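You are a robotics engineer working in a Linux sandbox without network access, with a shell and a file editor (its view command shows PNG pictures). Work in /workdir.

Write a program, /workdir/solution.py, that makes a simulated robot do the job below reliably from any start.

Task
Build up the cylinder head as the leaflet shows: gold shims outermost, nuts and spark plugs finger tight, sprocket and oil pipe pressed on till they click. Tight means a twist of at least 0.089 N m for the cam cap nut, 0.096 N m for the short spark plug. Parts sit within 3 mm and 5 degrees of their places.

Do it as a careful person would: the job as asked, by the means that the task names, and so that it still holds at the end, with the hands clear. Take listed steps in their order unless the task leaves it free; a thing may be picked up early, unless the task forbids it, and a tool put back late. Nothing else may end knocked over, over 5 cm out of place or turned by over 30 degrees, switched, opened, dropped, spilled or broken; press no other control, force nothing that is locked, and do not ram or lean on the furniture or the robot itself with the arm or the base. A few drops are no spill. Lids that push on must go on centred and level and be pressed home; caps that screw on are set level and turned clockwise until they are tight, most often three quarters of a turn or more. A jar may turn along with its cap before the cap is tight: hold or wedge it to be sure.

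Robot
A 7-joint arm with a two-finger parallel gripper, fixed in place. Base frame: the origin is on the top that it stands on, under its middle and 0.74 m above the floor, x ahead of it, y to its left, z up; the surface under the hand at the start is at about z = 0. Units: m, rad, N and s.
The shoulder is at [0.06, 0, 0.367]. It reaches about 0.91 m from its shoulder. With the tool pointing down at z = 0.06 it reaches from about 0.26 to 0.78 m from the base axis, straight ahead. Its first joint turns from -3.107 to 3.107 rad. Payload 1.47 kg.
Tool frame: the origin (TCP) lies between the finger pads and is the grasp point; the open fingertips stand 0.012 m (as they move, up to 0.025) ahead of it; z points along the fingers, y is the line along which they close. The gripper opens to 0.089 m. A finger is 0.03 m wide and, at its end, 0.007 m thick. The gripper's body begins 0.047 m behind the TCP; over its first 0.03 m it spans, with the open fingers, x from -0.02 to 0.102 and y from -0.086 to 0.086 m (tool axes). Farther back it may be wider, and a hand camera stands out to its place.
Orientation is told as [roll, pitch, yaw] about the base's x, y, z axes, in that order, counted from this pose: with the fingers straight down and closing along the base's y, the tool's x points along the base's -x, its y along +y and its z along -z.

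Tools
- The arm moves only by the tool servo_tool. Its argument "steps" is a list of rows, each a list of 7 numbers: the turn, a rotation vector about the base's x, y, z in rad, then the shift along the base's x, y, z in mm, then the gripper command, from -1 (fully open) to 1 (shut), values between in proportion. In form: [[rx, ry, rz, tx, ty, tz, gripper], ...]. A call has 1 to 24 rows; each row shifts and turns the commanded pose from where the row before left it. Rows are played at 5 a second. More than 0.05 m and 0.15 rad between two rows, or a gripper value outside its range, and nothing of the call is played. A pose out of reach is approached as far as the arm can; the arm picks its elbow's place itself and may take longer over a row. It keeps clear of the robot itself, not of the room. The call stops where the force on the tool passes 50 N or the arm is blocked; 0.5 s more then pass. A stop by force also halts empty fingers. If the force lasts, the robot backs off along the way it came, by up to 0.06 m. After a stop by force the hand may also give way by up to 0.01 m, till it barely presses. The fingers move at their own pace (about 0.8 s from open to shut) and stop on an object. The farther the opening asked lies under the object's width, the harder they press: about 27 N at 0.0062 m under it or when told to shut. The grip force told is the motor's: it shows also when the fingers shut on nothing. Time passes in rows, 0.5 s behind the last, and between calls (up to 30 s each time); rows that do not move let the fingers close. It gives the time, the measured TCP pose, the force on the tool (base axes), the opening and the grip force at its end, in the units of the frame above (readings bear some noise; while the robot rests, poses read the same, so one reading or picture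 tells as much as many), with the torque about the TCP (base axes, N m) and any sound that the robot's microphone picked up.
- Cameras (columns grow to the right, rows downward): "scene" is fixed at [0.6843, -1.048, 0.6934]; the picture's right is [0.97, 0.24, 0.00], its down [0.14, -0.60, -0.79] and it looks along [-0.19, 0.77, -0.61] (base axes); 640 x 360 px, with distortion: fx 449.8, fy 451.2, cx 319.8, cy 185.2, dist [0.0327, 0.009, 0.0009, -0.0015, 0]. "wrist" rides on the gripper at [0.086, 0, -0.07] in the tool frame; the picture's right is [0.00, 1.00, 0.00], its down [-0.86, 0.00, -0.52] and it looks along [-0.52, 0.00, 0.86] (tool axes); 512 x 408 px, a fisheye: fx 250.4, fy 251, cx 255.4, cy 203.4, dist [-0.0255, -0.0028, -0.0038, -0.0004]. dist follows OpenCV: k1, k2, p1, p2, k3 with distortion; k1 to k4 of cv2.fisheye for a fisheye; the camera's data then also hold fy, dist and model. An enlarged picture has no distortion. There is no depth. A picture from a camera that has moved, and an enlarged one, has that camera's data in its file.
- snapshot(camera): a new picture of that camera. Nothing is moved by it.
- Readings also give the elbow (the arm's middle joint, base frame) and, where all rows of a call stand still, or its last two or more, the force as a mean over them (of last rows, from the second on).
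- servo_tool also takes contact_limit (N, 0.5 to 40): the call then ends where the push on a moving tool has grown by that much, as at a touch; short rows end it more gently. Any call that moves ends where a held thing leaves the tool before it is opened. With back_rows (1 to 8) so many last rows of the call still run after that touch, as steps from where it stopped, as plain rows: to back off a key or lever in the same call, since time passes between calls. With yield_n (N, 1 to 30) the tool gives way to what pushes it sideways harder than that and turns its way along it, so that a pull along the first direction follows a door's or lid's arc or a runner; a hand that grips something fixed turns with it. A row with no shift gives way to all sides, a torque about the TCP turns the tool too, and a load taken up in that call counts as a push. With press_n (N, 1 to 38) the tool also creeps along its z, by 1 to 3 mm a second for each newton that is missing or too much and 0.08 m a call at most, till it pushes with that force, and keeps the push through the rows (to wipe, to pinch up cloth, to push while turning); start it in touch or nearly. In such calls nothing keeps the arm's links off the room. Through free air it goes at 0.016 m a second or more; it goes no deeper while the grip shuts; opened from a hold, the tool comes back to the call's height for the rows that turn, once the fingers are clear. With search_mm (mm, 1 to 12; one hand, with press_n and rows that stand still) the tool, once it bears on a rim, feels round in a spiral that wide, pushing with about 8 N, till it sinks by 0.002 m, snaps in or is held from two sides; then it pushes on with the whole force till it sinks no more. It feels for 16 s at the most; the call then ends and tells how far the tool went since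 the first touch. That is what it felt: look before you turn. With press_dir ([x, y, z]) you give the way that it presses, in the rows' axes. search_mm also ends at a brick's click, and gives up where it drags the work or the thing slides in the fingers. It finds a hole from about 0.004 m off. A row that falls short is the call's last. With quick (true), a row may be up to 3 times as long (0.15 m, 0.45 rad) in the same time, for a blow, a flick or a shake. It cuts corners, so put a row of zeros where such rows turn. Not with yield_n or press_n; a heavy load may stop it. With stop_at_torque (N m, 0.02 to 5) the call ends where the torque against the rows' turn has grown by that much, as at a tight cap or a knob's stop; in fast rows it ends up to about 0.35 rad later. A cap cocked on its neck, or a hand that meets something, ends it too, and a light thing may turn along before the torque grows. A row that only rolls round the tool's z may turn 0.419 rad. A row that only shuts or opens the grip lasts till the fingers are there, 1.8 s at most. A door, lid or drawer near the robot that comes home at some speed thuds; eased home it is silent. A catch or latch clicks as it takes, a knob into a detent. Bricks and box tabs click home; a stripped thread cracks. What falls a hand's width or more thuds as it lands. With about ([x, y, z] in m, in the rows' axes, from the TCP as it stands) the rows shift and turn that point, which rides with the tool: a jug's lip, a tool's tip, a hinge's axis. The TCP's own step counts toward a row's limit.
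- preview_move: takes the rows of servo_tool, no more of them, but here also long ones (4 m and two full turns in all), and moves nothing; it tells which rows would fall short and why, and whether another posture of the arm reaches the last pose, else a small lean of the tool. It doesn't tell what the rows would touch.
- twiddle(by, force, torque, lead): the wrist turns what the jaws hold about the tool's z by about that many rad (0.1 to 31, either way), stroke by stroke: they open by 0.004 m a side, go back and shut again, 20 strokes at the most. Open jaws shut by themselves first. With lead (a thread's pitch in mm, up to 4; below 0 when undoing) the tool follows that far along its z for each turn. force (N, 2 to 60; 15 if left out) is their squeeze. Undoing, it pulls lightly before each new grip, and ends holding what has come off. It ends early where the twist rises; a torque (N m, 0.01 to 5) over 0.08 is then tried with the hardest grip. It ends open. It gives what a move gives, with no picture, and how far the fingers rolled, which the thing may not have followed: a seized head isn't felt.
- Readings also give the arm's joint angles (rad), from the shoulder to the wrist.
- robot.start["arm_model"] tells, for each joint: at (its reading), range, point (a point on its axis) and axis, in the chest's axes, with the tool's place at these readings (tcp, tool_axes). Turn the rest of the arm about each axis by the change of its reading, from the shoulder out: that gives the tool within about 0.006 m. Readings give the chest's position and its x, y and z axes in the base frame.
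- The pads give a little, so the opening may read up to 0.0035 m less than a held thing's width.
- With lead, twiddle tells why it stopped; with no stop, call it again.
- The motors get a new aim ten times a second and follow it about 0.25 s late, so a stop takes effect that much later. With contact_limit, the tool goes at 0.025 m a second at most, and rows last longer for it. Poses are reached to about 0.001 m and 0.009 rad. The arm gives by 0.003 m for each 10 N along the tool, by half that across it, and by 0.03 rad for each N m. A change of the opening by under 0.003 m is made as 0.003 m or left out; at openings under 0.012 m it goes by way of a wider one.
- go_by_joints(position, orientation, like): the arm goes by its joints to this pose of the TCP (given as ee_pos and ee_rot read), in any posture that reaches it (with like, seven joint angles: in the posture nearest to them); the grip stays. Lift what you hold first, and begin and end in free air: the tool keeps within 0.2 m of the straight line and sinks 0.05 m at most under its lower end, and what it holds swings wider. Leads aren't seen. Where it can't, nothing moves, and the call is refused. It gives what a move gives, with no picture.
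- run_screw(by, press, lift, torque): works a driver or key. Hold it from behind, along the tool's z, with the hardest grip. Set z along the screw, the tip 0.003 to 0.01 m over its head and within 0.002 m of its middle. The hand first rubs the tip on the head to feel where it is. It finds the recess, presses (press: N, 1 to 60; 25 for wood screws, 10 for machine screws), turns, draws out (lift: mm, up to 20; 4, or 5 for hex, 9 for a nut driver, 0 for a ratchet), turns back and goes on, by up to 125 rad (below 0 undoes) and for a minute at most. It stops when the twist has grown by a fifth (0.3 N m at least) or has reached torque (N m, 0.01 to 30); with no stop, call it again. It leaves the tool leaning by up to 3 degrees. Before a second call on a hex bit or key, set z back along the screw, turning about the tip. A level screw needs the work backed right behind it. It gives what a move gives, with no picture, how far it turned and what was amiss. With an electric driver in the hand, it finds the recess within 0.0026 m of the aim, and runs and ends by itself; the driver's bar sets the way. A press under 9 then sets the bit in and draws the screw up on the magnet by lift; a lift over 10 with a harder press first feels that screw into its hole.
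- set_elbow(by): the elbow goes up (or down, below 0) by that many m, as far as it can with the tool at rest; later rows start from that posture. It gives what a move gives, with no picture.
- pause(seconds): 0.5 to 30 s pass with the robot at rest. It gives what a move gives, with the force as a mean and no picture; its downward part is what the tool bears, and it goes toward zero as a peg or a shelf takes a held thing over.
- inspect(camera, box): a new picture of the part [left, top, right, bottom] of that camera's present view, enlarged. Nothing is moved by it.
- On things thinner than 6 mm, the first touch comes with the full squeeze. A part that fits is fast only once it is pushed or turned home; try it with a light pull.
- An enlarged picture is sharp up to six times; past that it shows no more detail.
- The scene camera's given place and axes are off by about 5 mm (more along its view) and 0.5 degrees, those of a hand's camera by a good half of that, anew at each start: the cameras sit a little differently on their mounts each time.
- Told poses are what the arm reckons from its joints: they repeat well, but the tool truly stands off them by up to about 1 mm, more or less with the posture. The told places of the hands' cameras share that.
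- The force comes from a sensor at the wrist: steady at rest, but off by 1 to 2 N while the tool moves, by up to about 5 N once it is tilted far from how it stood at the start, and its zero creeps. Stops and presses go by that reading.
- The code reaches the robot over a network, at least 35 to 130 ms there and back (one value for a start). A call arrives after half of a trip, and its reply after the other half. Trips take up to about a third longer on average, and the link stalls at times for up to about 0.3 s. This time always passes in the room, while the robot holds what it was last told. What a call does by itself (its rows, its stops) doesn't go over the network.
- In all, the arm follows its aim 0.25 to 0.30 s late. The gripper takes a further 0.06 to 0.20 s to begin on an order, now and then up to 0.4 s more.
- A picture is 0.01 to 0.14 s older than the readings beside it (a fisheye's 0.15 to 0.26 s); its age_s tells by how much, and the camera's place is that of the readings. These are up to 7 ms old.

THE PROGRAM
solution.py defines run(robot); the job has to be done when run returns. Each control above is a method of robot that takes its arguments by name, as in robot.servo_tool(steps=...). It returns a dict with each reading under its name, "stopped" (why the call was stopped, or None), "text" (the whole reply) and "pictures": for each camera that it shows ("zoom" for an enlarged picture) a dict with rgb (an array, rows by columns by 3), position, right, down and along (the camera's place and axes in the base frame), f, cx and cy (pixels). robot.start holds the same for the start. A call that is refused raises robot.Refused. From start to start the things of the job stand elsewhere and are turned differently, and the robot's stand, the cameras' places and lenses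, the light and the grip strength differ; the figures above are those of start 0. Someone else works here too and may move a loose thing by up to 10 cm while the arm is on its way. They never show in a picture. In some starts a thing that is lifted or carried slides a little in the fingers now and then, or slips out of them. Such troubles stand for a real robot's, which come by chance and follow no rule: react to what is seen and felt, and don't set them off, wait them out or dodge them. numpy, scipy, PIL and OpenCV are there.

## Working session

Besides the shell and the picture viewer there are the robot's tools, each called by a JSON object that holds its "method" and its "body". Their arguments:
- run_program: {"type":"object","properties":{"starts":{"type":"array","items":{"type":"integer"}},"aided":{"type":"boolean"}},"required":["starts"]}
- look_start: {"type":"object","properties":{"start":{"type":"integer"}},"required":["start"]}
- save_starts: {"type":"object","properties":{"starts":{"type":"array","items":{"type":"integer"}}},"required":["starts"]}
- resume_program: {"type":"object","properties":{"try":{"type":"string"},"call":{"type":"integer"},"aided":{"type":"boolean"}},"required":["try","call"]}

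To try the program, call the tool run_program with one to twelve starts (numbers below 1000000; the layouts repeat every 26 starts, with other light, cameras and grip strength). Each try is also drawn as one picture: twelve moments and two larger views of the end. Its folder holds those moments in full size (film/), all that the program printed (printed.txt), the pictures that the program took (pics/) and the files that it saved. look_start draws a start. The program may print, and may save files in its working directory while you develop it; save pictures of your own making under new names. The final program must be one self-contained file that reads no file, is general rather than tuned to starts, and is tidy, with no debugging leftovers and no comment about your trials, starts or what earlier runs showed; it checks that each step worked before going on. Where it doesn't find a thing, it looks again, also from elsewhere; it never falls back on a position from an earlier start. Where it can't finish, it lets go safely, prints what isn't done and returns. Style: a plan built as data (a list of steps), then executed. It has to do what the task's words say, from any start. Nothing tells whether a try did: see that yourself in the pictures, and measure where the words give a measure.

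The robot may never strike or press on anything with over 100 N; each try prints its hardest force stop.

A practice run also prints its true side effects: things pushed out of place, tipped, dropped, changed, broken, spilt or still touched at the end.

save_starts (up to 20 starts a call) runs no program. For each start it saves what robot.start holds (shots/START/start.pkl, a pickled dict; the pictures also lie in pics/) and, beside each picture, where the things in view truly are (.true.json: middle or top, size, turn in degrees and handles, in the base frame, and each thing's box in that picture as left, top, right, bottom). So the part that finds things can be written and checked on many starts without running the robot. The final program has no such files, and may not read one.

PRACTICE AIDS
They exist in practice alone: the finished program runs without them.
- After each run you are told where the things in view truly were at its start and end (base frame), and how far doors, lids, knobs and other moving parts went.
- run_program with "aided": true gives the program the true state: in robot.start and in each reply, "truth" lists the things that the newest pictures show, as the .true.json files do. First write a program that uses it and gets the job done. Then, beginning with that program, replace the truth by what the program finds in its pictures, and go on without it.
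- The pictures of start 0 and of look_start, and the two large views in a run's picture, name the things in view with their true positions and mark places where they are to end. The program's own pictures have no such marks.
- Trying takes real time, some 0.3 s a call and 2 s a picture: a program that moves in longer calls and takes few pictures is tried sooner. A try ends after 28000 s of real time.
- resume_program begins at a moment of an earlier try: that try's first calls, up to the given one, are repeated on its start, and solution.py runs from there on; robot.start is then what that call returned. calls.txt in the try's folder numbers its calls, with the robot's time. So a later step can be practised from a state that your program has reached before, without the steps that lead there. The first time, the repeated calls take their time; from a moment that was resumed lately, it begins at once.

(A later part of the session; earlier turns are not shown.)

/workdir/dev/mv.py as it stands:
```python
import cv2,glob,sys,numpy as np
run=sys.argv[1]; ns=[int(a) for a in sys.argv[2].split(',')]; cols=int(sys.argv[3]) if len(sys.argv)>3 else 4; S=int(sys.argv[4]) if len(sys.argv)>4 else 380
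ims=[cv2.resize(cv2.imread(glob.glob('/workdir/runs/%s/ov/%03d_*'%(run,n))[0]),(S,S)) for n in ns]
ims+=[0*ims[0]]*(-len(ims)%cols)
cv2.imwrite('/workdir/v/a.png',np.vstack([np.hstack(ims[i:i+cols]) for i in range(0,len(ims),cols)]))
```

```bash
cd /workdir; cat src/55_scout.py
```

```text
# ---------------------------------------------------------------- looking around

KIT_AREA, WIDE_AREA = ((-400, 400), (TABLE_EDGE + 2, 230)), ((-500, 500), (TABLE_EDGE + 2, 330))
FARTHEST = 860.0    # from the shoulder, for a part that can be taken
STATIONS = [(0, -90), (160, -90), (320, -90), (320, 135), (160, 135), (0, 135), (-160, 135), (-320, 135), (-320, -90), (-160, -90)]
MARKED, PLAIN, DOUBTFUL, ABSENT = 0.085, 0.06, -0.04, -0.3     # evidence for a part, as a share of its girth
SEEN, CLEARLY_SEEN, HEAD_SEEN = 0.45, 0.62, 0.22    # matches at which a thing counts as being where it is expected
HOME = 2.5      # the gap at which a part counts as seated


class Scout:
    """Finds the kit and keeps the bench's picture of it up to date."""

    def __init__(self, bench):
        self.bench, self.hand = bench, bench.hand
        self.mistaken = []      # parts that were not there when looked at from near

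    def find_head(self):
        bench, hand = self.bench, self.hand
        hand.line(shift(z=max(0, 345 - hand.aim[2, 3])) @ hand.aim)
        for bench.head in board_guesses(View(hand.robot.start["pictures"]["scene"])):
            middle = apply(bench.head, (0, -20, DECK))
            hand.by_joints(hand.arm.solve(bench.viewpoint(middle, 400)))
            views = [hand.picture(middle, 160)]
            fit = find_head(views[0], bench.head)
            if fit.match > 0.55:
                bench.head = levelled(fit.pose)
                views += [bench.look(apply(bench.head, (0, -20, DECK)), 125, 240, *way) for way in ((1.7, -0.3), (-1.7, 0.1))]
                hand.mounting, bench.head = calibrate(views, bench.head)
                return
        raise DeadEnd("the cylinder head was not found")

    def find_head_again(self):
        bench = self.bench
        fit = find_head(bench.look(apply(bench.head, (0, -20, DECK)), 170, 380), bench.head)
        if fit.match > SEEN and distance(fit.pose, bench.head) > 2.5:
            bench.move_head(levelled(fit.pose))

    def survey(self, side=0.0):
        """Looks over the whole bench for the parts that are missing, and after the first time also round about it."""
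        bench, views, wide, is_first = self.bench, [], [], self.bench.leaflet is None
        for u, v in STATIONS:
            views.append(bench.look(apply(bench.head, (u, v, BOARD_TOP)), 165 if is_first else 195, 355, side))
            if is_first and v > 0 and abs(u) < 200:
                wide.append(self.hand.picture(apply(bench.head, (u, 270, BOARD_TOP)), 260))
        if is_first:
            bench.leaflet = find_leaflet(wide, bench.head)
            bench.parts = [Part(kind, bench.head @ kind.homes[0], looks=1) for kind in KINDS.values() if len(kind.homes) == 1]
            for T in bench.head @ SHIMS[0].homes:
                shares = [tint_of(kind, T, views) for kind in SHIMS]
                if max(shares) > 0.3:
                    bench.parts.append(Part(SHIMS[np.argmax(shares)], T, looks=1))
        self.take_stock(views, *(KIT_AREA if is_first else WIDE_AREA), DOUBTFUL)

    def search_near(self, place):
        """Looks for missing parts as far around the place as a thing may be moved."""
        u, v, _ = apply(inv(self.bench.head), place)
        views = [self.bench.look(apply(self.bench.head, (u, v, BOARD_TOP)), 175, 355, side) for side in (-0.7, 0.7)]
        self.take_stock(views, (u - 150, u + 150), (max(v - 150, TABLE_EDGE + 2), v + 150), PLAIN)

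    def search_head(self, part):
        """Looks for a part that may have fallen on the head. Tells whether it is there."""
        bench, kind, before = self.bench, part.kind, part.centre
        views = [self.fitted_to_head(bench.look(apply(bench.head, (0, -20, DECK + 10)), 125, 270, side, slant))
                 for side, slant in ((-0.8, -0.5), (-0.8, 0.4), (0.8, 0.4), (0.8, -0.5))]
        fit = find_on_head(kind, views, bench.head, bench.bodies([part]))
        if fit.evidence < MARKED * kind.shape.girth:
            return False
        part.pose = fit.pose @ kind.twin if kind.twin is not None and fit.pose[2, 2] < 0 else fit.pose
        self.note_look(part, views, before)
        return True

    def search_holders(self, kind, place, reach):
        """Looks for a missing part in its holders within reach of the place. Tells whether it is there."""
        bench = self.bench
        for part in [Part(kind, bench.head @ T) for T in kind.homes]:
            is_vacant = all(np.linalg.norm(other.centre - part.centre) > 12 for other in bench.parts)
            if is_vacant and np.linalg.norm((part.centre - place)[:2]) < reach and self.examine(part):
                bench.parts.append(part)
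                return True
        return False

    def take_stock(self, views, x, y, least):
        bench = self.bench

        def convinces(kind, fit):
            centre = apply(fit.pose, kind.shape.centre)
            mistakes = sum(part.kind is kind and np.linalg.norm(part.centre - centre) < 10 for part in self.mistaken)
            is_in_reach = np.linalg.norm((centre - bench.arm.shoulder)[:2]) < FARTHEST
            return is_in_reach and fit.evidence > (least + 0.12 * mistakes ** 2) * kind.shape.girth

        self.forget_missing(views)
        wanted = {kind: kind.count - sum(part.kind is kind for part in bench.parts) for kind in KINDS.values() if kind.rests}
        for kind, fit in find_parts({kind: n for kind, n in wanted.items() if n}, views, bench.head, bench.bodies(), x, y, convinces):
            bench.parts.append(Part(kind, fit.pose))

    def forget_missing(self, views):
        """Drops the loose parts that the pictures show not to be where they were."""
        bench = self.bench
        loose = [part for part in bench.parts if part.kind.rests and not part.fitted and part is not bench.held]
        for view in views:
            view.explain(bench.bodies(loose), bench.head)
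        for part in loose:
            shape, near = part.kind.shape, showing(views, part.centre, 25)
            fit = refine(shape, part.pose, near, slack=(2, 2, 0.3, 0.01, 0.01, 0.05), screens=bench.bodies([part]))
            if fit.evidence < ABSENT * shape.girth:
                bench.parts.remove(part)

    def loose_part(self, kind):
        """A part of that kind that has been seen from near: one astray on the head, else one that gave no trouble and stands upright."""
        bench = self.bench
        for attempt, side in enumerate((1.5, -1.5, 0.7, None)):
            while loose := [part for part in bench.parts if part.kind is kind and not part.fitted]:
                part = min(loose, key=lambda part: part.troubles - 0.9 * abs(part.pose[2, 2]) - 5 * is_on_head(part.centre, bench.head))
                if part.looks or self.verify(part):
                    return part
            if self.search_holders(kind, np.zeros(3), np.inf):
                return bench.parts[-1]
            if attempt == 1 and self.search_head(part := Part(kind, bench.head)):
                bench.parts.append(part)
                return part
            if side:
                self.survey(side)
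        raise DeadEnd(f"no {kind.name} was found")

    def lose(self, part):
        self.bench.parts.remove(part)
        if not self.search_holders(part.kind, part.centre, 40):
            self.search_near(part.centre)

    def trace_dropped(self, part, step):
        """Finds a part that fell out of the fingers."""
        if np.linalg.norm((part.centre - apply(step.pose_at(self.bench.head, 0), part.kind.shape.centre))[:2]) < 15:
            step.part, part.fitted, part.pose = part, True, step.pose_at(self.bench.head, step.engage)
            self.gauge(step)
        elif not (is_on_head(part.centre, self.bench.head, 70) and self.trace_on_head(part, step)):
            self.trace_on_bench(part, step)

    def trace_on_head(self, part, step):
        """Tells whether the part is on the head, be it in the way in or astray."""
        if not self.search_head(part):
            return False
        part.fitted = step.is_entered(self.bench.head, part.pose)
        step.part, step.fast = (part, step.fast) if part.fitted else (None, False)
        return True

    def trace_on_bench(self, part, step):
        step.part, step.fast = None, False
        self.lose(part)
        if sum(other.kind is part.kind for other in self.bench.parts) < part.kind.count:
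            self.survey()

    def verify(self, part):
        """Examines a loose part, and looks for it round about if it is not there."""
        there = self.search_head(part) if is_on_head(part.centre, self.bench.head) else self.examine(part)
        if not there:
            self.disbelieve(part)
        return there

    def disbelieve(self, part):
        self.mistaken.append(part)
        self.lose(part)

    def examine(self, part):
        """Sees from two sides how a loose part lies. Tells whether it is there."""
        bench, kind, before = self.bench, part.kind, part.centre
        radius, others = kind.shape.radius + 25, bench.bodies([part])

        def rated(fit):
            edges = edge_support(kind.shape, fit.pose, views, others)
            merit = (fit.evidence + edges.evidence) / kind.shape.girth - 0.3 * (not is_stable(kind, fit.pose, bench.head, others))
            return merit, fit, edges

        views = [bench.look(before, radius, 160 + radius, *way) for way in ((-0.8, -0.5), (0.8, -0.2))]
        for view in views:
            view.explain(others, bench.head)
        fits = [refine(kind.shape, part.pose, views, (4, 3, 2, 1.2, 0.8), (3, 3, 0.3, 0.01, 0.01, 0.05), screens=others)]
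        fits += identify(kind, before, views, bench.head, others, reach=10, tries=9)
        merit, fit, edges = max(map(rated, fits), key=lambda rating: rating[0])
        if fit.evidence < PLAIN * kind.shape.girth and edges.match < CLEARLY_SEEN or kind.tint and tint_of(kind, fit.pose, views) < 0.1:
            return False
        if edges.match < 0.7:   # it may lie on top of something
            raised = [rated(refine(kind.shape, shift(z=z) @ fit.pose, views, (5, 3, 2, 1.2, 0.8), screens=others)) for z in (0, 8, 16)]
            fit = max([(merit + 0.3, fit), *raised], key=lambda rating: rating[0])[1]
        turned = kind.twin is not None and fit.pose[:3, 2] @ part.pose[:3, 2] < -0.5
        part.pose = fit.pose @ kind.twin if turned else fit.pose
        self.note_look(part, views, before)
        return True

    def note_look(self, part, views, place_before):
        if part.kind.hollow:
            self.tell_ends(part, views)
        part.looks = 1 + part.looks * (np.linalg.norm(part.centre - place_before) < 3)

    def tell_ends(self, part, views):
        bench, others = self.bench, self.bench.bodies([part])
        vote = right_way_round(part.kind, part.pose, views, others)
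        along = wrap(heading_of(part.pose[:, 2]) - bench.arm.outward(part.centre))
        for side, slant in itertools.product([wrap(2 * along) / 2], (-0.7, 0.6)):
            if abs(vote) < 25:
                vote += right_way_round(part.kind, part.pose, [bench.look(part.centre, 30, 180, side, slant)], others)
        if vote < 0:
            part.pose = part.pose @ part.kind.twin

    def track(self, part):
        """Corrects the pose of the part under the hand. Tells whether it is still there, as far as can be seen."""
        shape = part.kind.shape
        view = self.hand.picture(part.centre, shape.radius + 15)
        fit = refine(shape, part.pose, [view], slack=(3, 3, 0.2, 0.01, 0.01, 0.03), screens=self.bench.bodies([part]))
        if fit.length < 2.5 * shape.radius:
            return True
        if fit.match < SEEN or part.kind.tint and tint_of(part.kind, fit.pose, [view]) < 0.05:
            return False
        part.pose = fit.pose
        return True

    def sight_grip(self):
        """Sees how the part sits in the fingers while it still lies where it was. Tells whether it was seen there."""
        bench, kind = self.bench, self.bench.held.kind
        view = self.hand.picture(apply(self.hand.tool @ bench.in_hand, kind.shape.centre), kind.shape.radius + 10)
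        T, slack = view.tool @ bench.in_hand, (1.5, 1.5, 0.2, 0.01 + kind.sway, 0.01, 0.01)
        fit = refine(kind.shape, T, [view], (2, 1.2, 0.8), slack, levelled(T)[:3, :3], bench.bodies())
        if fit.match > SEEN:
            bench.in_hand = inv(view.tool) @ fit.pose
        return fit.match > SEEN

    def sight_slip(self, view):
        """Sees whether the held part has slid or swung between the pads."""
        bench, shape, sway, axes = self.bench, self.bench.held.kind.shape, self.bench.held.kind.sway, view.tool[:3, :3]
        T, screens, pinch = view.tool @ bench.in_hand, bench.bodies(), apply(view.tool, (0, 0, 18))
        firm = refine(shape, T, [view], (1.2, 0.8), (0.15, 0.15 + 10 * sway, 0.15, 0.002 + sway / 2, 0.002, 0.002), axes, screens)
        starts = [pose(-drop * retreat_of(view.tool)) @ turned_about(firm.pose, pinch, swing * axes[:, 1])
                  for drop, swing in ((0, 0), (3, 0), (7, 0), (0, 0.12), (0, -0.12), (0, 0.25), (0, -0.25))]
        slid = max((refine(shape, S, [view], slack=(1, 0.3, 3, 0.004, 0.15, 0.004), axes=axes, screens=screens) for S in starts),
                   key=lambda fit: fit.evidence)
        moved = np.linalg.norm(apply(slid.pose, shape.corners) - apply(T, shape.corners), axis=1).max()
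        marked = moved > 2.5 or np.linalg.norm(rotvec_between(T, slid.pose)) > 0.09
        bench.in_hand = inv(view.tool) @ (slid if marked and slid.match > max(firm.match + 0.12, SEEN) else firm).pose

    def sight_head(self, view):
        """The head frame as this picture shows it."""
        bench = self.bench
        screens = [(part.kind.shape, part.pose) for part in bench.parts if part.fitted and part is not bench.held]
        screens += [(bench.held.kind.shape, view.tool @ bench.in_hand)] if bench.held else []
        return refine(HEAD, bench.head, [view], (4, 3, 2, 1.2, 0.8), (3, 3, 0.3, 0.002, 0.002, 0.005), screens=screens)

    def fitted_to_head(self, view):
        """The view, with its camera placed by how the head shows in it."""
        head = self.sight_head(view)
        if head.match > HEAD_SEEN:
            view.camera = self.bench.head @ inv(head.pose) @ view.camera
        return view

    def sight_seat(self, step):
        """The head frame and the held part's pose, both from one picture."""
        bench, shape = self.bench, step.kind.shape
        view = self.hand.picture(apply(step.pose_at(bench.head, step.engage), shape.centre), max(65, shape.radius + 20))
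        self.sight_slip(view)
        fit = self.sight_head(view)
        if fit.match < HEAD_SEEN:
            raise Setback("the head is not where it was")
        if distance(fit.pose, bench.head) > 2.5:
            bench.move_head(levelled(fit.pose))
        return fit.pose, view.tool @ bench.in_hand

    def gauge(self, step):
        """Sees how far the part that was let go is from its seat."""
        bench, part, shape = self.bench, step.part, step.kind.shape
        radius, others, views = max(50, shape.radius + 15), bench.bodies([part]), []
        gaps = np.linspace(0, max(step.gap_of(bench.head, part.pose)[0], step.thread, 3), 3)
        axes = step.axes(bench.head)
        for way in (None, (1.3, -0.5), (-1.3, -0.5)):
            view = bench.look(part.centre, radius, 150 + radius, *way) if way else self.hand.picture(part.centre, radius)
            views.append(self.fitted_to_head(view))
            starts = [step.pose_at(bench.head, gap) @ rot_z(roll) for gap in gaps for roll in headings(60 if step.thread else 1, 20)]
            fit = max((refine(shape, T, views, (2, 1.2, 0.8), (0.3, 0.3, 3, 0.01, 0.01, 0.01), axes, others) for T in starts),
                      key=lambda fit: fit.evidence)
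            if not step.guided:
                beside = slide(shape, step.pose_at(bench.head, 1), views, 14)[1]
                beside = refine(shape, beside, views, slack=(3, 3, 1, 0.05, 0.05, 0.05), screens=others)
                fit = beside if beside.match > fit.match + 0.12 else fit
            seen = fit.match > SEEN and not (part.kind.tint and tint_of(part.kind, fit.pose, views) < 0.05)
            if seen and step.has_reached(bench.head, fit.pose, HOME + step.thread * (not step.fast)):
                break
        if seen:
            part.pose = fit.pose
        if not (seen and step.has_reached(bench.head, part.pose, step.thread + step.play + 1)) and not self.trace_on_head(part, step) and not seen:
            self.trace_on_bench(part, step)
        if not step.part:
            raise Setback("it is not on its seat")
```

```bash
cd /workdir; cat src/25_kinds.py; cat src/20_models.py
```

```text
@dataclass(eq=False)
class Kind:
    name: str
    shape: Shape
    count: int
    pinches: tuple          # where the pads may bear: (point between them, closing direction, width, dislike)
    spins: int = 1          # in how many rolls about its z it is gripped alike
    rests: tuple = ()       # how it may lie: (attitude with the long side along x, headings to try)
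    props: tuple = ()       # the same, for when it is propped on something
    tint: tuple = None      # weights of log red, green and blue that come to over 1 on it
    flip: np.ndarray = None  # turns it end for end, where both ends are alike
    twin: np.ndarray = None  # turns it end for end, where the ends only look alike
    hollow: bool = False    # open at the top end only, which tells it from its twin
    bites: tuple = (4, 7)   # how far the fingertips pass the point between the pads
    snug: bool = False      # the pads only just fit between two shoulders, and try a little aside if they catch on one
    sway: float = 0.0       # how far it may roll on a round pinch as the pads close
    homes: tuple = ()       # the poses, in the head frame, at which the kit's holders keep it

    @cached_property
    def symmetries(self):
        ends = [np.eye(4)] + [self.flip] * (self.flip is not None)
        return np.array([end @ roll for end in ends for roll in rolls(self.spins)])

    @cached_property
    def ups(self):
        """The directions in the part that point up when it lies at rest."""
        found = [attitude[2, :3] @ S[:3, :3] for attitude, _ in self.rests for S in self.symmetries] + [-EZ] * (self.twin is not None)
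        return np.unique(np.round(found, 3) + 0.0, axis=0)


def headings(span, step):
    return np.radians(np.arange(0, span, step))


def rolls(count):
    return np.array([rot_z(a) for a in headings(360, 360 / count)])


def end_for_end(length):
    return shift(z=length) @ rot_x(PI)


def propped(rests, slopes):
    return tuple((rot_y(slope) @ attitude, angles) for attitude, angles in rests for slope in slopes)


ROUND = 24
UPRIGHT, INVERTED, ON_SIDE, ON_FLAT = np.eye(4), rot_x(PI), rot_x(PI / 2), ALONG_X @ rot_z(PI / 6)
GOLD, BLUE = (0.7, 0.7, -1.4), (-2, 0, 2)
PLUG_RESTS = ((ON_FLAT, headings(360, 10)),)
CAP_RESTS = (UPRIGHT, headings(180, 10)), (INVERTED, headings(180, 10)), (ON_SIDE, headings(360, 10))
KINDS = {kind.name: kind for kind in (
    Kind("plug", PLUG, 2, [((0, 0, 42), EY, 12, 0), ((0, 0, 49), EY, 12, 0), ((0, 0, 58), EY, 10.6, 0.4), ((0, 0, 7), EY, 13.6, 1),
                           ((0, 0, 25), EY, 23, 1), ((0, 0, 36), EZ, 74, 1.2)], ROUND,
         PLUG_RESTS, propped(PLUG_RESTS, (-0.3, -0.15, 0.15, 0.3))),
    Kind("tappet", TAPPET, 4, [((0, 0, 20), EY, 27, 0), ((0, 0, 10), EY, 27, 0.1), ((0, 0, 12), EZ, 24, 0.5)], ROUND,
         ((UPRIGHT, [0]), (ON_FLAT, headings(180, 15))), twin=end_for_end(24), hollow=True),
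    Kind("nut", NUT, 4, [((0, 0, z), *across) for z in (10, 3) for across in ((EY, 13, 0), (EX, 15, 0.6))], 6,
         ((UPRIGHT, headings(60, 20)), (ON_FLAT, headings(180, 20))), tint=GOLD, twin=end_for_end(13)),
    Kind("cap", CAP, 2, [((0, 0, 10), EX, 64, 0), ((0, 0, 11), EY, 18, 0.2)]
         + [((22, 0, 9), s * axis, width, 0.6) for s in (-1, 1) for axis, width in ((EY, 18), (EZ, 16))], 2,
         CAP_RESTS, propped(CAP_RESTS, (-0.33, 0.33))),
    *(Kind(name, SHIM, 2, [((0, 0, 2), EY, 22, 0)], ROUND, ((UPRIGHT, [0]),), ((rot_y(0.45), headings(360, 20)),), tint,
           end_for_end(4), bites=(2.6, 1.4), homes=tuple(shift(x, -26.4, 23) for x in POSTS))
      for name, tint in (("gold shim", GOLD), ("blue shim", BLUE))),
    Kind("camshaft", CAMSHAFT, 1, [((0, 0, 0), s * EY, 17.4, 0) for s in (-1, 1)], rests=((ALONG_X, headings(360, 4)),),
         snug=True, homes=(shift(0, 131.6, 75) @ ALONG_X,)),
    Kind("spacer", SPACER, 1, [((0, 0, 0), EY, 28, 0), ((0, 0, 2), EY, 28, 0.5)], ROUND, ((UPRIGHT, [0]), (ALONG_X, headings(180, 15))),
         flip=INVERTED, homes=(shift(225.2, 3.6, 35) @ ALONG_X,)),
    Kind("sprocket", SPROCKET, 1, [((0, 0, 0), EY, 55, 0)], ROUND, ((UPRIGHT, [0]),),
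         flip=INVERTED, homes=(shift(290.2, 3.6, 48) @ ALONG_X,)),
    Kind("oil pipe", PIPE, 1, [((0, 0, 47), EY, 12.6, 0), ((0, 0, 30), EX, 51, 1)], 2, ((ON_SIDE, headings(360, 10)),),
         sway=0.06, homes=(shift(250, 97.5, 20.6),)))}
SHIMS = KINDS["gold shim"], KINDS["blue shim"]


@dataclass(eq=False)
class Step:
    """One part and its place on the head."""
    kind: Kind
    seat: np.ndarray        # the part's pose when home, in the head frame
    engage: float           # how far short of the seat it can first touch
    push: float             # the force at which a push toward the seat ends, N
    play: float = 2.2       # how far short of the seat it may be let go
    thread: float = 0.0     # the last mm of the way that are screwed
    clicks: tuple = ()      # the forces with which it is pressed, one after another, till it clicks
    pressed_free: bool = False  # pressed with shut fingertips, as it would slide in the grip
    feels: bool = False     # held firmly enough to feel round for its hole
    overhangs: bool = False  # loose parts are moved out from under it first
    way_out: tuple = (0, 0, 1)
    part: "Part" = None     # the part that is on the seat or on its way in
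    fast: bool = False      # screwed tight or clicked

    def __str__(self):
        return f"{self.kind.name} at ({self.seat[0, 3]:.0f}, {self.seat[1, 3]:.0f})"

    @property
    def stands(self):
        """Whether the part stays in its hole when it is let go before it is fast."""
        return self.engage - self.thread > 4

    @property
    def guided(self):
        """Whether a hole or a pin leads the part to its seat."""
        return self.engage > 3

    @property
    def standoff(self):
        return self.engage + 14

    def out(self, head):
        return head[:3, :3] @ self.way_out

    def axes(self, head):
        """Two directions across the way in, and the way out."""
        return head[:3, :3] @ turn(align(EZ, self.way_out))[:3, :3]

    def pose_at(self, head, gap):
        return pose(self.out(head) * gap) @ head @ self.seat

    def correction(self, T, goal):
        """The move that takes the part from pose T to the goal; a round or threaded part keeps its roll."""
        spin = align(T[:3, 2], goal[:3, 2]) if self.thread or self.kind.spins == ROUND else rotvec_between(T, goal)
        return pose(goal[:3, 3] - T[:3, 3]) @ turned_about(np.eye(4), T[:3, 3], spin)

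    def gap_of(self, head, T):
        """How far a part at that pose is short of the seat, and how far beside the way in."""
        offset = apply(T, self.kind.shape.centre) - apply(head @ self.seat, self.kind.shape.centre)
        return offset @ self.out(head), np.linalg.norm(np.cross(offset, self.out(head)))

    def has_reached(self, head, T, gap):
        short, aside = self.gap_of(head, T)
        return short < gap and aside < 2.5

    def is_entered(self, head, T):
        """Whether a part at that pose stands square in the way in."""
        goal = nearest_to(T, self.pose_at(head, 0) @ self.kind.symmetries)
        return self.has_reached(head, T, self.engage + 2) and np.trace(self.correction(T, goal)) > 3.98


def build_plan():
    """The leaflet's steps, in its order."""
    return [
        *(Step(KINDS["tappet"], shift(x, 0, 63), engage=14, push=7, play=2.5, feels=True) for x in BORES),
        *(Step(KINDS["gold shim" if abs(x) == max(BORES) else "blue shim"], shift(x, 0, 86), engage=1.5, push=3, play=4) for x in BORES),
        Step(KINDS["camshaft"], shift(z=CAM_AXIS) @ ALONG_X, engage=11, push=10, overhangs=True),
        *(Step(KINDS["cap"], shift(x, 0, CAM_AXIS) @ rot_z(PI / 2), engage=24, push=8) for x in SADDLES),
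        *(Step(KINDS["nut"], shift(x, s * STUD_Y, 119), engage=8, push=3, thread=7) for x in SADDLES for s in (-1, 1)),
        Step(KINDS["spacer"], shift(108.5, 0, CAM_AXIS) @ ALONG_X, engage=30, push=5, feels=True, way_out=(1, 0, 0)),
        Step(KINDS["sprocket"], shift(121.5, 0, CAM_AXIS) @ ALONG_X, engage=19, push=8, play=3.5, clicks=(12, 20, 26), feels=True,
             way_out=(1, 0, 0)),
        Step(KINDS["oil pipe"], shift(0, PORT_Y, 69.5), engage=7.5, push=4, play=3.5, clicks=(24, 35), pressed_free=True),
        *(Step(KINDS["plug"], shift(x, PLUG_Y, 48.7), engage=11.3, push=4, play=4.2, thread=5) for x in SADDLES)]

# ---------------------------------------------------------------- the kit
# Head frame: x along the camshaft toward the chain end, y toward the leaflet, z up from the table.

BOARD_TOP, LOW_DECK, DECK, CAM_AXIS, STUD_TOP = 15.0, 60.0, 77.0, 103.0, 127.0
BORES, SADDLES, STUD_Y, PORT_X, PORT_Y, PLUG_Y = (-78, -22, 22, 78), (-50, 50), 23, 22, 35, -64
ALONG_X = rot_y(PI / 2)

STUDS = Shape([lathe([(CAM_AXIS - 1, 3.9), (STUD_TOP - 1.2, 3.9), (STUD_TOP, 2.8)], 12) + (x, s * STUD_Y, 0)
               for x in SADDLES for s in (-1, 1)])
HOLES = Shape([rod(62, DECK + 1, 14) + (x, 0, 0) for x in BORES] + [rod(47, LOW_DECK + 1, 7.1) + (x, PLUG_Y, 0) for x in SADDLES], spacing=50)
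LABEL_SPANS = ((70, 98), (-72, -56)), ((-25, 25), (-74, -54))
LABELS = Shape([box(x, y, (LOW_DECK - 0.1, LOW_DECK)) for x, y in LABEL_SPANS], spacing=50)
HEAD = Shape(
    [box((-100, 100), (-37, 48), (BOARD_TOP, DECK)), box((-100, 100), (-87, -30), (BOARD_TOP, LOW_DECK))]
    + [box((x - 9, x + 9), (s * 11.15, s * 32), (DECK - 1, CAM_AXIS)) for x in SADDLES for s in (-1, 1)]
    + [box((x - 9, x + 9), (-13, 13), (DECK - 1, CAM_AXIS - 11)) for x in SADDLES]
    + [hull.points for hull in STUDS.hulls],
    [ring((x, 0, DECK), 14) for x in BORES]
    + [ring((s * PORT_X, PORT_Y, DECK), r) for s in (-1, 1) for r in (4.22, 7.27)]
    + [ring((x, PLUG_Y, LOW_DECK), r) for x in SADDLES for r in (7.09, 12.26)]
    + [frame_mark(x, y, LOW_DECK) for x, y in LABEL_SPANS], spacing=4)

BOARD_X, BOARD_Y, TABLE_EDGE = (-340, 340), (-126, 174), -172
POSTS = (-305, -258, -211, -164)
OVERHANG = Shape([box((100, 185), (-72, 72), (0, 50))], spacing=50)     # where the sprocket keeps the hand from the board
BOARD = Shape([box(BOARD_X, BOARD_Y, (0, BOARD_TOP))], spacing=3)
MAT = Shape([box((-500, 500), (TABLE_EDGE + 5, 300), (-0.1, 0))], spacing=500)
PEGS = Shape([rod(BOARD_TOP, 22, 3.6, 8) + (x, 34, 0) for x in POSTS])
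FIXTURES = Shape(
    [rod(BOARD_TOP, 23, 7.5, 12) + (x, -26, 0) for x in POSTS]
    + [box((s * 100, s * 112), (-60, 22), (BOARD_TOP, 23)) for s in (-1, 1)]
    + [box((-70, 70), y, (BOARD_TOP, 23)) for y in ((-99, -87), (48, 60))]
    + [box((x - 16, x + 16), (-100, -69), (BOARD_TOP, 31)) for x in (210, 280)]
    + [box((x - 7, x + 7), (114, 150), (BOARD_TOP, 72)) for x in SADDLES]
    + [box((x - 12, x + 12), (85.5, 109.5), (BOARD_TOP, 28.5)) for x in (228, 272)]
    + [box((214, 236), (-8, 16), (BOARD_TOP, 27)), box((220, 230), (-19, 27), (BOARD_TOP, 27))]
    + [box((280, 300), (-22, 30), (BOARD_TOP, 31)), box((287, 293), (-28, 36), (BOARD_TOP, 31))], spacing=3)
NAME_PLATE = Shape([box((-85, 85), (-122, -104), (BOARD_TOP - 0.2, BOARD_TOP + 0.1))])

# Leaflet frame: x along its foot, y toward its back.
LEAFLET_LEAN = rot_x(np.radians(62))
LEAFLET = Shape([apply(LEAFLET_LEAN, box((-210, 210), (0, 300), (-1, 1)))], spacing=6)

TAPPET = Shape([lathe([(0, 12.1), (1.5, 13.5), (24, 13.5)])], [ring((0, 0, 24), 12.15)])
SHIM = Shape([lathe([(0, 10.4), (0.6, 11), (3.4, 11), (4, 10.4)])])
NUT = Shape([rod(0, 13, 7.5, 6)], [ring((0, 0, 13), 4.3), ring((0, 0, 0), 4.3, -EZ)], spacing=1)
CAP = Shape(
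    [prism([(sx * x, sy * y) for x, y in ((32, 4), (28, 9)) for sx in (-1, 1) for sy in (-1, 1)], 0, 16),
     np.vstack([box((-15.5, 15.5), (-9, 9), (15.4,)), box((-9.1, 9.1), (-9, 9), (19,))])],
    [ring((s * STUD_Y, 0, z), 4.55, n) for s in (-1, 1) for z, n in ((16, EZ), (0, -EZ))]
    + [ring((0, s * 9, 0), 11.2, s * EY, (0, PI)) for s in (-1, 1)]
    + [(box((s * 11.2,), (-9, 9), (0,)), -EZ) for s in (-1, 1)], cut=Shape([box((-11, 11), (-10, 10), (-1, 1))]))
PLUG = Shape([lathe([(0, 5.8), (1, 6.8), (13, 6.8)]), rod(12, 21, 10), rod(20, 31, 12, 6),
              lathe([(30, 6.1), (48, 6.1), (63.3, 5)]), rod(62.5, 72.5, 2.8, 12)])
SPACER = Shape([lathe([(-5, 13.3), (-4.3, 14), (4.3, 14), (5, 13.3)])], [ring((0, 0, s * 5), 7.6, s * EZ) for s in (-1, 1)])
SPROCKET = Shape([lathe([(-7, 12.3), (-6.3, 13), (6.3, 13), (7, 12.3)]), rod(-2.2, 2.2, 27.3)],
                 [ring((0, 0, s * z), r, s * EZ) for s in (-1, 1) for z, r in ((7, 8.1), (6.2, 13.1))], cut=Shape([rod(-3, 3, 30)]))
PIPE = Shape(
    [rod(0, 38, 3.5, 12) + (s * PORT_X, 0, 0) for s in (-1, 1)]
    + [lathe([(8, 6.4), (13.5, 6.4), (14.5, 5.4)], 16) + (s * PORT_X, 0, 0) for s in (-1, 1)]
    + [apply(shift(z=47) @ ALONG_X, points)
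       for points in (rod(-14, 14, 3.5, 12), lathe([(-9, 5.4), (-8.2, 6.2), (8.2, 6.2), (9, 5.4)]))])
CAMSHAFT = Shape(
    [rod(-96, 101, 8.6), rod(100, 104, 12.8), lathe([(103, 6.9), (130, 6.9), (134, 4.5)])]
    + [rod(x - 9, x + 9, 10.9) for x in SADDLES] + [rod(s * 37, s * 40, 13.8) for s in (-1, 1)]
    + [np.vstack([rod(x - 6, x + 6, 12.4), rod(x - 6, x + 6, 5.2) + (-8.8, s * 8.8, 0)]) for x, s in zip(BORES, (1, -1, 1, -1))],
    spacing=2.5)
```

```bash
cd /workdir; awk '$1>=345 && $1<=445' runs/034_start7/log.txt | cut -c1-330 | head -70; ls runs/034_start7 runs/034_start7/ov | head -60 | tr '\n' ' '
```

```text
 346.0   verify 0.00 0.00 -0.05 -0.13 dropped 0
 346.0 stock cap(-293,149,23 z1.0) cap(-233,113,24 z1.0) nut(-351,92,6 z-0.0) nut(-360,57,6 z1.0) nut(-149,-103,21 z1.0) nut(132,183,6 z1.0) plug(193,-12,24 z0.0) plug(213,-55,32 z0.3) shims ['g', 'b', 'g', 'b'] 5s
 346.0 PLAN camshaft at (0, 0) (19.0,131.6,75.1)z0.00 seat c0.0 w17 0/0 o27 > 0/0 o27 at (0.0,0.0,121.7) 1s
 355.2   track True 0.56 len1148 moved (-0.1,-0.9,-0.1)  TRUE-est(-0.5,0.2,-0.0) t90
 359.7   grip w17.6 0.55 dhand(-0.4,-0.2,0.0) (-0.0,-0.0,0.2)  TRUE-est(-0.9,0.0,0.0) t90
 362.7    said ['heard: thud', 'stopped in row 5: the held thing left the tool; the commanded pose is now the measured one'] at (0.3,4.6,180.8) F (-0.4,-0.3,-0.3) w0.0
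 362.7 PRINT camshaft at (0, 0): it slipped out of the fingers
 386.1    said ['out of reach, approached as far as the arm can: row 1'] at (-2.6,101.7,229.3) F (-0.1,-0.3,0.3) w20.0
 387.1   route [11, 1] 1.08 -0.11 0.27 2.57 -0.98 0.73 2.04 pred 1.31 -0.17 -0.88 2.58 0.88 0.65 -1.97 is 0.73 -0.11 -0.31 2.57 0.98 0.72 -2.04 room 50
 389.6 SEARCH camshaft False (19.0,0.0,114.1)z0.00 pics 73 -0.22/0.13(20.0,33.0,98.9) -0.24/0.14(-36.4,38.6,95.4) -0.25/0.13(34.0,35.0,107.2)  TRUE-est(-5.5,90.9,-85.1) t90 263s
 426.1   verify 0.84 0.57 -0.23 dropped 0
 426.1 stock cap(-293,149,23 z1.0) cap(-233,113,24 z1.0) nut(-351,92,6 z-0.0) nut(-360,57,6 z1.0) nut(-149,-103,21 z1.0) nut(132,183,6 z1.0) plug(193,-12,24 z0.0) plug(213,-55,32 z0.3) cams(12,90,28 z-0.0) shims ['g', 'b', 'g', 'b'] 8s
 426.1   gauge views 0 best 0.46 head 0.81/0.80/0.66/0.76/0.78/0.71/0.81 LOST
 426.1 PRINT camshaft at (0, 0): it is not on its seat
 441.5 examine camshaft True (12.7,90.8,28.6)z-0.01 moved (0.2,-0.8,-0.3) ev 217 205 -85 -167 -201 -303 es 115/0.47 111/0.47 -243/0.24 -374/0.17 -310/0.18 -243/0.14  TRUE-est(0.8,0.1,0.4) t90
 441.5 PLAN camshaft at (0, 0) (12.7,90.8,28.6)z-0.01 NONE 31s
 441.5 PRINT camshaft at (0, 0): there is no way to take the camshaft
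runs/034_start7: calls.txt film film.png joints.txt log.txt ov pics printed.txt solution.py state.pkl  runs/034_start7/ov: 004_stock.jpg 005_stock.jpg 006_stock.jpg 007_stock.jpg 008_stock.jpg 009_stock.jpg 010_stock.jpg 011_stock.jpg 012_stock.jpg 013_stock.jpg 014_stock.jpg 015_stock.jpg 016_stock.jpg 017_examine.jpg 018_examine.jpg 019_track.jpg 020_grip.jpg 021_seat.jpg 022_seat.jpg 023_gauge.jpg 024_examine.jpg 025_examine.jpg 026_track.jpg 027_grip.jpg 028_seat.jpg 029_seat.jpg 030_gauge.jpg 031_examine.jpg 032_examine.jpg 033_track.jpg 034_grip.jpg 035_seat.jpg 036_seat.jpg 037_gauge.jpg 038_examine.jpg 039_examine.jpg 040_track.jpg 041_grip.jpg 042_seat.jpg 043_seat.jpg 044_gauge.jpg 045_track.jpg 046_grip.jpg 047_seat.jpg 048_seat.jpg 049_gauge.jpg 050_track.jpg 
```

```bash
cd /workdir; ls runs/034_start7/ov | tail -62 | tr '\n' ' '; ls runs/034_start7/film; cat src/50_bench.py
```

```text
056_grip.jpg 057_seat.jpg 058_seat.jpg 059_gauge.jpg 060_track.jpg 061_grip.jpg 062_seat.jpg 063_seat.jpg 064_gauge.jpg 065_examine.jpg 066_examine.jpg 067_track.jpg 068_grip.jpg 069_stock.jpg 070_stock.jpg 071_track.jpg 072_grip.jpg 073_search.jpg 074_search.jpg 075_search.jpg 076_search.jpg 077_search.jpg 078_search.jpg 079_search.jpg 080_stock.jpg 081_stock.jpg 082_examine.jpg 083_examine.jpg 084_examine.jpg 085_examine.jpg 086_examine.jpg 087_examine.jpg 088_examine.jpg 089_examine.jpg 090_examine.jpg 091_examine.jpg 092_examine.jpg 093_examine.jpg 094_examine.jpg 095_examine.jpg 096_examine.jpg 097_examine.jpg 098_examine.jpg 099_examine.jpg 100_examine.jpg 101_examine.jpg 102_examine.jpg 103_examine.jpg 104_examine.jpg 105_examine.jpg 106_examine.jpg 107_examine.jpg 108_examine.jpg 109_examine.jpg 110_examine.jpg 111_examine.jpg 112_examine.jpg 113_examine.jpg 114_examine.jpg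 115_examine.jpg 116_examine.jpg 117_examine.jpg 00_0s.png
01_27s.png
02_90s.png
03_117s.png
04_157s.png
05_200s.png
06_271s.png
07_346s.png
08_475s.png
09_624s.png
10_845s.png
11_1102s.png


# ---------------------------------------------------------------- the bench: what stands where, and free ways

HAND_MARGINS = np.array([0, 0.3, 1, 2] * 2 + [2, 2, 2, 4, 2, 4, 6])
ARM_RADII = np.array([100, 95, 88, 80, 76, 76, 76, 68])     # from the elbow to the wrist, and at the flange
UNIT_CUBE = box((0, 1), (0, 1), (0, 1)) > 0
ARM_BASE = Shape([rod(100, 330, 68, 12) + (60, 0, 0), box((-140, 142), (-135, 220), (0, 102))], spacing=10)


@dataclass(eq=False)
class Part:
    kind: Kind
    pose: np.ndarray
    fitted: bool = False    # on the head
    looks: int = 0          # how often it was examined where it now lies
    troubles: int = 0       # tries with it that came to nothing, and times set down
    screwed: float = 0.0    # how far it has been turned along its thread, mm

    @property
    def centre(self):
        return apply(self.pose, self.kind.shape.centre)


def corners_of(boxes):
    return np.where(UNIT_CUBE, boxes[:, 1:], boxes[:, :1]).reshape(-1, 3)


def touches(boxes, points, margins):
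    points = points[(np.abs(points - (boxes.max((0, 1)) + boxes.min((0, 1))) / 2) < np.ptp(boxes, axis=(0, 1)) / 2 + 20).all(1)]
    x, y, z = points.T.copy()
    for (lo, hi), m in zip(boxes, margins):
        if ((z < hi[2] + m) & (z > lo[2] - m) & (x < hi[0] + m) & (x > lo[0] - m) & (y < hi[1] + m) & (y > lo[1] - m)).any():
            return True
    return False


class Bench:
    """The kit as last seen, and the hand's ways through it."""

    def __init__(self, hand):
        self.hand, self.arm = hand, hand.arm
        self.head = np.eye(4)
        self.leaflet = None
        self.parts = []
        self.held, self.in_hand = None, None

    def move_head(self, head):
        for part in self.parts:
            if ground(apply(inv(self.head), part.centre)):
                part.pose = head @ inv(self.head) @ part.pose
        self.head = head

    def bodies(self, without=()):
        found = [(HEAD, self.head), (FIXTURES, self.head), (ARM_BASE, np.eye(4))] + [(LEAFLET, self.leaflet)] * (self.leaflet is not None)
        return found + [(part.kind.shape, part.pose) for part in self.parts if part is not self.held and part not in without]

    def obstacles(self, without=()):
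        return np.vstack([apply(T, shape.skin) for shape, T in self.bodies(without) + [(PEGS, self.head)]]
                         + [apply(self.head, BOARD.points[BOARD.points[:, 2] > 14])])

    def height_over_ground(self, points):
        return np.minimum(BOARD.distance(apply(inv(self.head), points)), points[:, 2])

    def is_clear(self, tool, boxes, cloud, margin, headroom):
        """Whether the boxes that ride on the tool keep a margin from the cloud, and headroom over board and table."""
        margins = np.append(HAND_MARGINS, 0)[:len(boxes)]
        if (self.height_over_ground(apply(tool, corners_of(boxes))) < np.repeat(margins + headroom, 8).clip(0)).any():
            return False
        return not touches(boxes, apply(inv(tool), cloud), (margins + margin).clip(0))

    def arm_room(self, joints, cloud):
        """The gap between the arm and the things on the bench, up to 50 mm."""
        points = self.arm.forward(joints)[1]
        links = np.vstack([np.linspace(points[3], points[4], 7), points[6]])
        high = cloud[(cloud[:, 2] > (links[:, 2] - ARM_RADII).min() - 50) & (np.hypot(cloud[:, 0] - 60, cloud[:, 1]) > 80)]
        return min((cdist(high, links) - ARM_RADII).min(initial=50), (links[:, 2] - ARM_RADII).min() - 10)

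    def posture(self, tool, cloud):
        """Joint angles for the pose with the elbow up and the arm clear of the room, or None."""
        joints = self.arm.solve(tool)
        return joints if joints is not None and self.arm_room(joints, cloud) > 0 else None

    def hand_volume(self, opening=None):
        boxes = hand_boxes(*sorted((self.hand.opening, self.hand.opening if opening is None else opening)))
        if self.held:
            corners = apply(self.in_hand, self.held.kind.shape.corners)
            boxes = np.vstack([boxes, [(corners.min(0), corners.max(0))]])
        return boxes

    def ways(self, goal):
        """Paths to the goal on which the hand is clear, the lowest first: a pose for each row."""
        start, cloud, boxes = self.hand.aim, self.obstacles(), self.hand_volume()
        likelier = self.arm.roll_between(start, goal, self.hand.joints[6])
        nearest = min(NEAREST_WRIST, *(np.linalg.norm(self.arm.wrist_offset(T)) for T in (start, goal)))
        floors = np.arange(min(start[2, 3], goal[2, 3]), 450, 20)
        for by_upright, roll, floor in itertools.product((False, True), (likelier, likelier - np.copysign(2 * PI, likelier)), floors):
            up, over = (shift(z=max(0, floor - T[2, 3])) @ T for T in (start, goal))
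            across = between(up, over, 45, roll, parts=2)
            if by_upright:
                a, b = (turned_about(T, T[:3, 3], align(T[:3, 2], -EZ)) for T in (up, over))
                across = between(up, a, parts=2) + between(a, b, 45, roll + wrap(shortest_roll(a, b) - roll), 2) + between(b, over, parts=2)
            across = [self.arm.kept_out(T, nearest) for T in across]
            if all(self.is_clear(T, boxes, cloud, 8, 34) for T in [up] + across[::-1]):
                rise = between(start, up) + [up] if floor > start[2, 3] else []
                yield rise + across[1::2] + ([over] + between(over, goal) if floor > goal[2, 3] else [])

    def legs(self, path):
        """The path, split where the elbow has to be raised; None if the arm can't follow it clear of the room."""
        arm, joints, cloud, legs = self.arm, self.hand.joints, self.obstacles(), [[]]
        least_room, least_slack = min(0, self.arm_room(joints, cloud)) - 5, min(0.05, arm.slack(joints).min()) - 0.02
        for T in path:
            onward = arm.servoed(joints, T)
            is_tight = self.arm_room(onward, cloud) < 50 or arm.slack(onward).min() < 0.1
            if arm.swivel(onward) > (0.35 if is_tight else 0.8) and np.abs((raised := arm.raised(joints)) - joints).max() > 0.2:
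                onward = arm.servoed(raised, T)
                legs.append([])
            is_reached = np.linalg.norm(pose_error(arm.forward(onward)[0], T)) < 3
            if not is_reached or self.arm_room(onward, cloud) < least_room or arm.slack(onward).min() < least_slack:
                return None
            legs[-1].append(T)
            joints = onward
        return legs

    def route(self, goal):
        return next(filter(None, map(self.legs, self.ways(goal))), None)

    def play(self, legs):
        if not legs:
            raise Setback("no free way")
        for k, leg in enumerate(legs):
            if k:
                self.hand.raise_elbow()
            if leg and not self.hand.follow(leg, rests=leg is legs[-1]):
                raise Setback("stopped on the way")

    def unwind(self):
        """Brings joints that have turned against each other back to the plain posture, high above the bench."""
        hand, arm, cloud, boxes = self.hand, self.arm, self.obstacles(), self.hand_volume()
        outward = arm.outward(hand.aim[:3, 3])
        side = wrap(heading_of(hand.aim[:, 1]) + PI / 2 - outward).clip(-2.5, 2.5)
        above = shift(*arm.shoulder[:2]) @ rot_z(outward) @ shift(450, 0, 345) @ downward(side)
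        plain = arm.solve(above)
        for T in next(self.ways(above), []):
            hand.follow([T])
            if all(self.arm_room(q, cloud) > 10 and self.is_clear(arm.forward(q)[0], boxes, cloud, 40, 120)
                   for q in np.linspace(hand.joints, plain, 16)):
                break
        for joints in np.linspace(hand.joints, plain, 2 + int(np.abs(plain - hand.joints)[:6].max() / 1.1))[1:]:
            hand.by_joints(joints)

    def make_opening(self, opening):
        """Sets the fingers, as far above their present place as they need room for it."""
        hand, cloud, boxes = self.hand, self.obstacles(), self.hand_volume(opening)
        lift = next((z for z in range(0, 300, 20) if self.is_clear(shift(z=z) @ hand.aim, boxes, cloud, 8, 34)), 0)
        if lift:
            self.play([between(hand.aim, shift(z=lift) @ hand.aim)])
        if abs(opening - hand.opening) < 3.5:   # the fingers make no small changes
            hand.set_opening(opening + 7)
        hand.set_opening(opening)

    def travel(self, goal, opening=None):
        hand = self.hand
        if opening is not None and abs(opening - hand.opening) > 0.7:
            self.make_opening(opening)
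        if (np.abs(hand.joints[[2, 4]]) > (1.6, 2.4)).any() or not (legs := self.route(goal)):
            self.unwind()
            legs = self.route(goal)
        self.play(legs)
        hand.settle(goal)

    def viewpoint(self, point, away, side=0.0, slant=0.0):
        """A tool pose whose camera sees the point. `side` turns the camera's side away from outward,
        `slant` turns its sight from straight down toward that side; both give way where the arm needs it."""
        cloud, boxes = self.obstacles(), self.hand_volume()
        choices = itertools.product((0, 0.5, -0.5, 1, -1), (0, 0.3, -0.3, 0.6, -0.6), (1, 1.3))
        for turned, leant, farther in sorted(choices, key=lambda c: abs(c[0]) + 1.2 * abs(c[1]) + 2 * c[2]):
            T = downward(self.arm.outward(point) + side + turned, BEST_SIGHT + slant + leant)
            T = pose(point - apply(T @ pose(CAMERA[:3, 3]) @ rot_y(-BEST_SIGHT), (0, 0, away * farther))) @ T
            if self.is_clear(T, boxes, cloud, 25, 40) and self.posture(T, cloud) is not None:
                return T
        raise Setback("no place to look from")

    def look(self, point, radius, away, side=0.0, slant=0.0):
        self.travel(self.viewpoint(point, away, side, slant))
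        return self.hand.picture(point, radius)
```

```bash
cd /workdir; python3 dev/mv.py 034_start7 71,72,82,83 2 600
```

```text
(no output)
```

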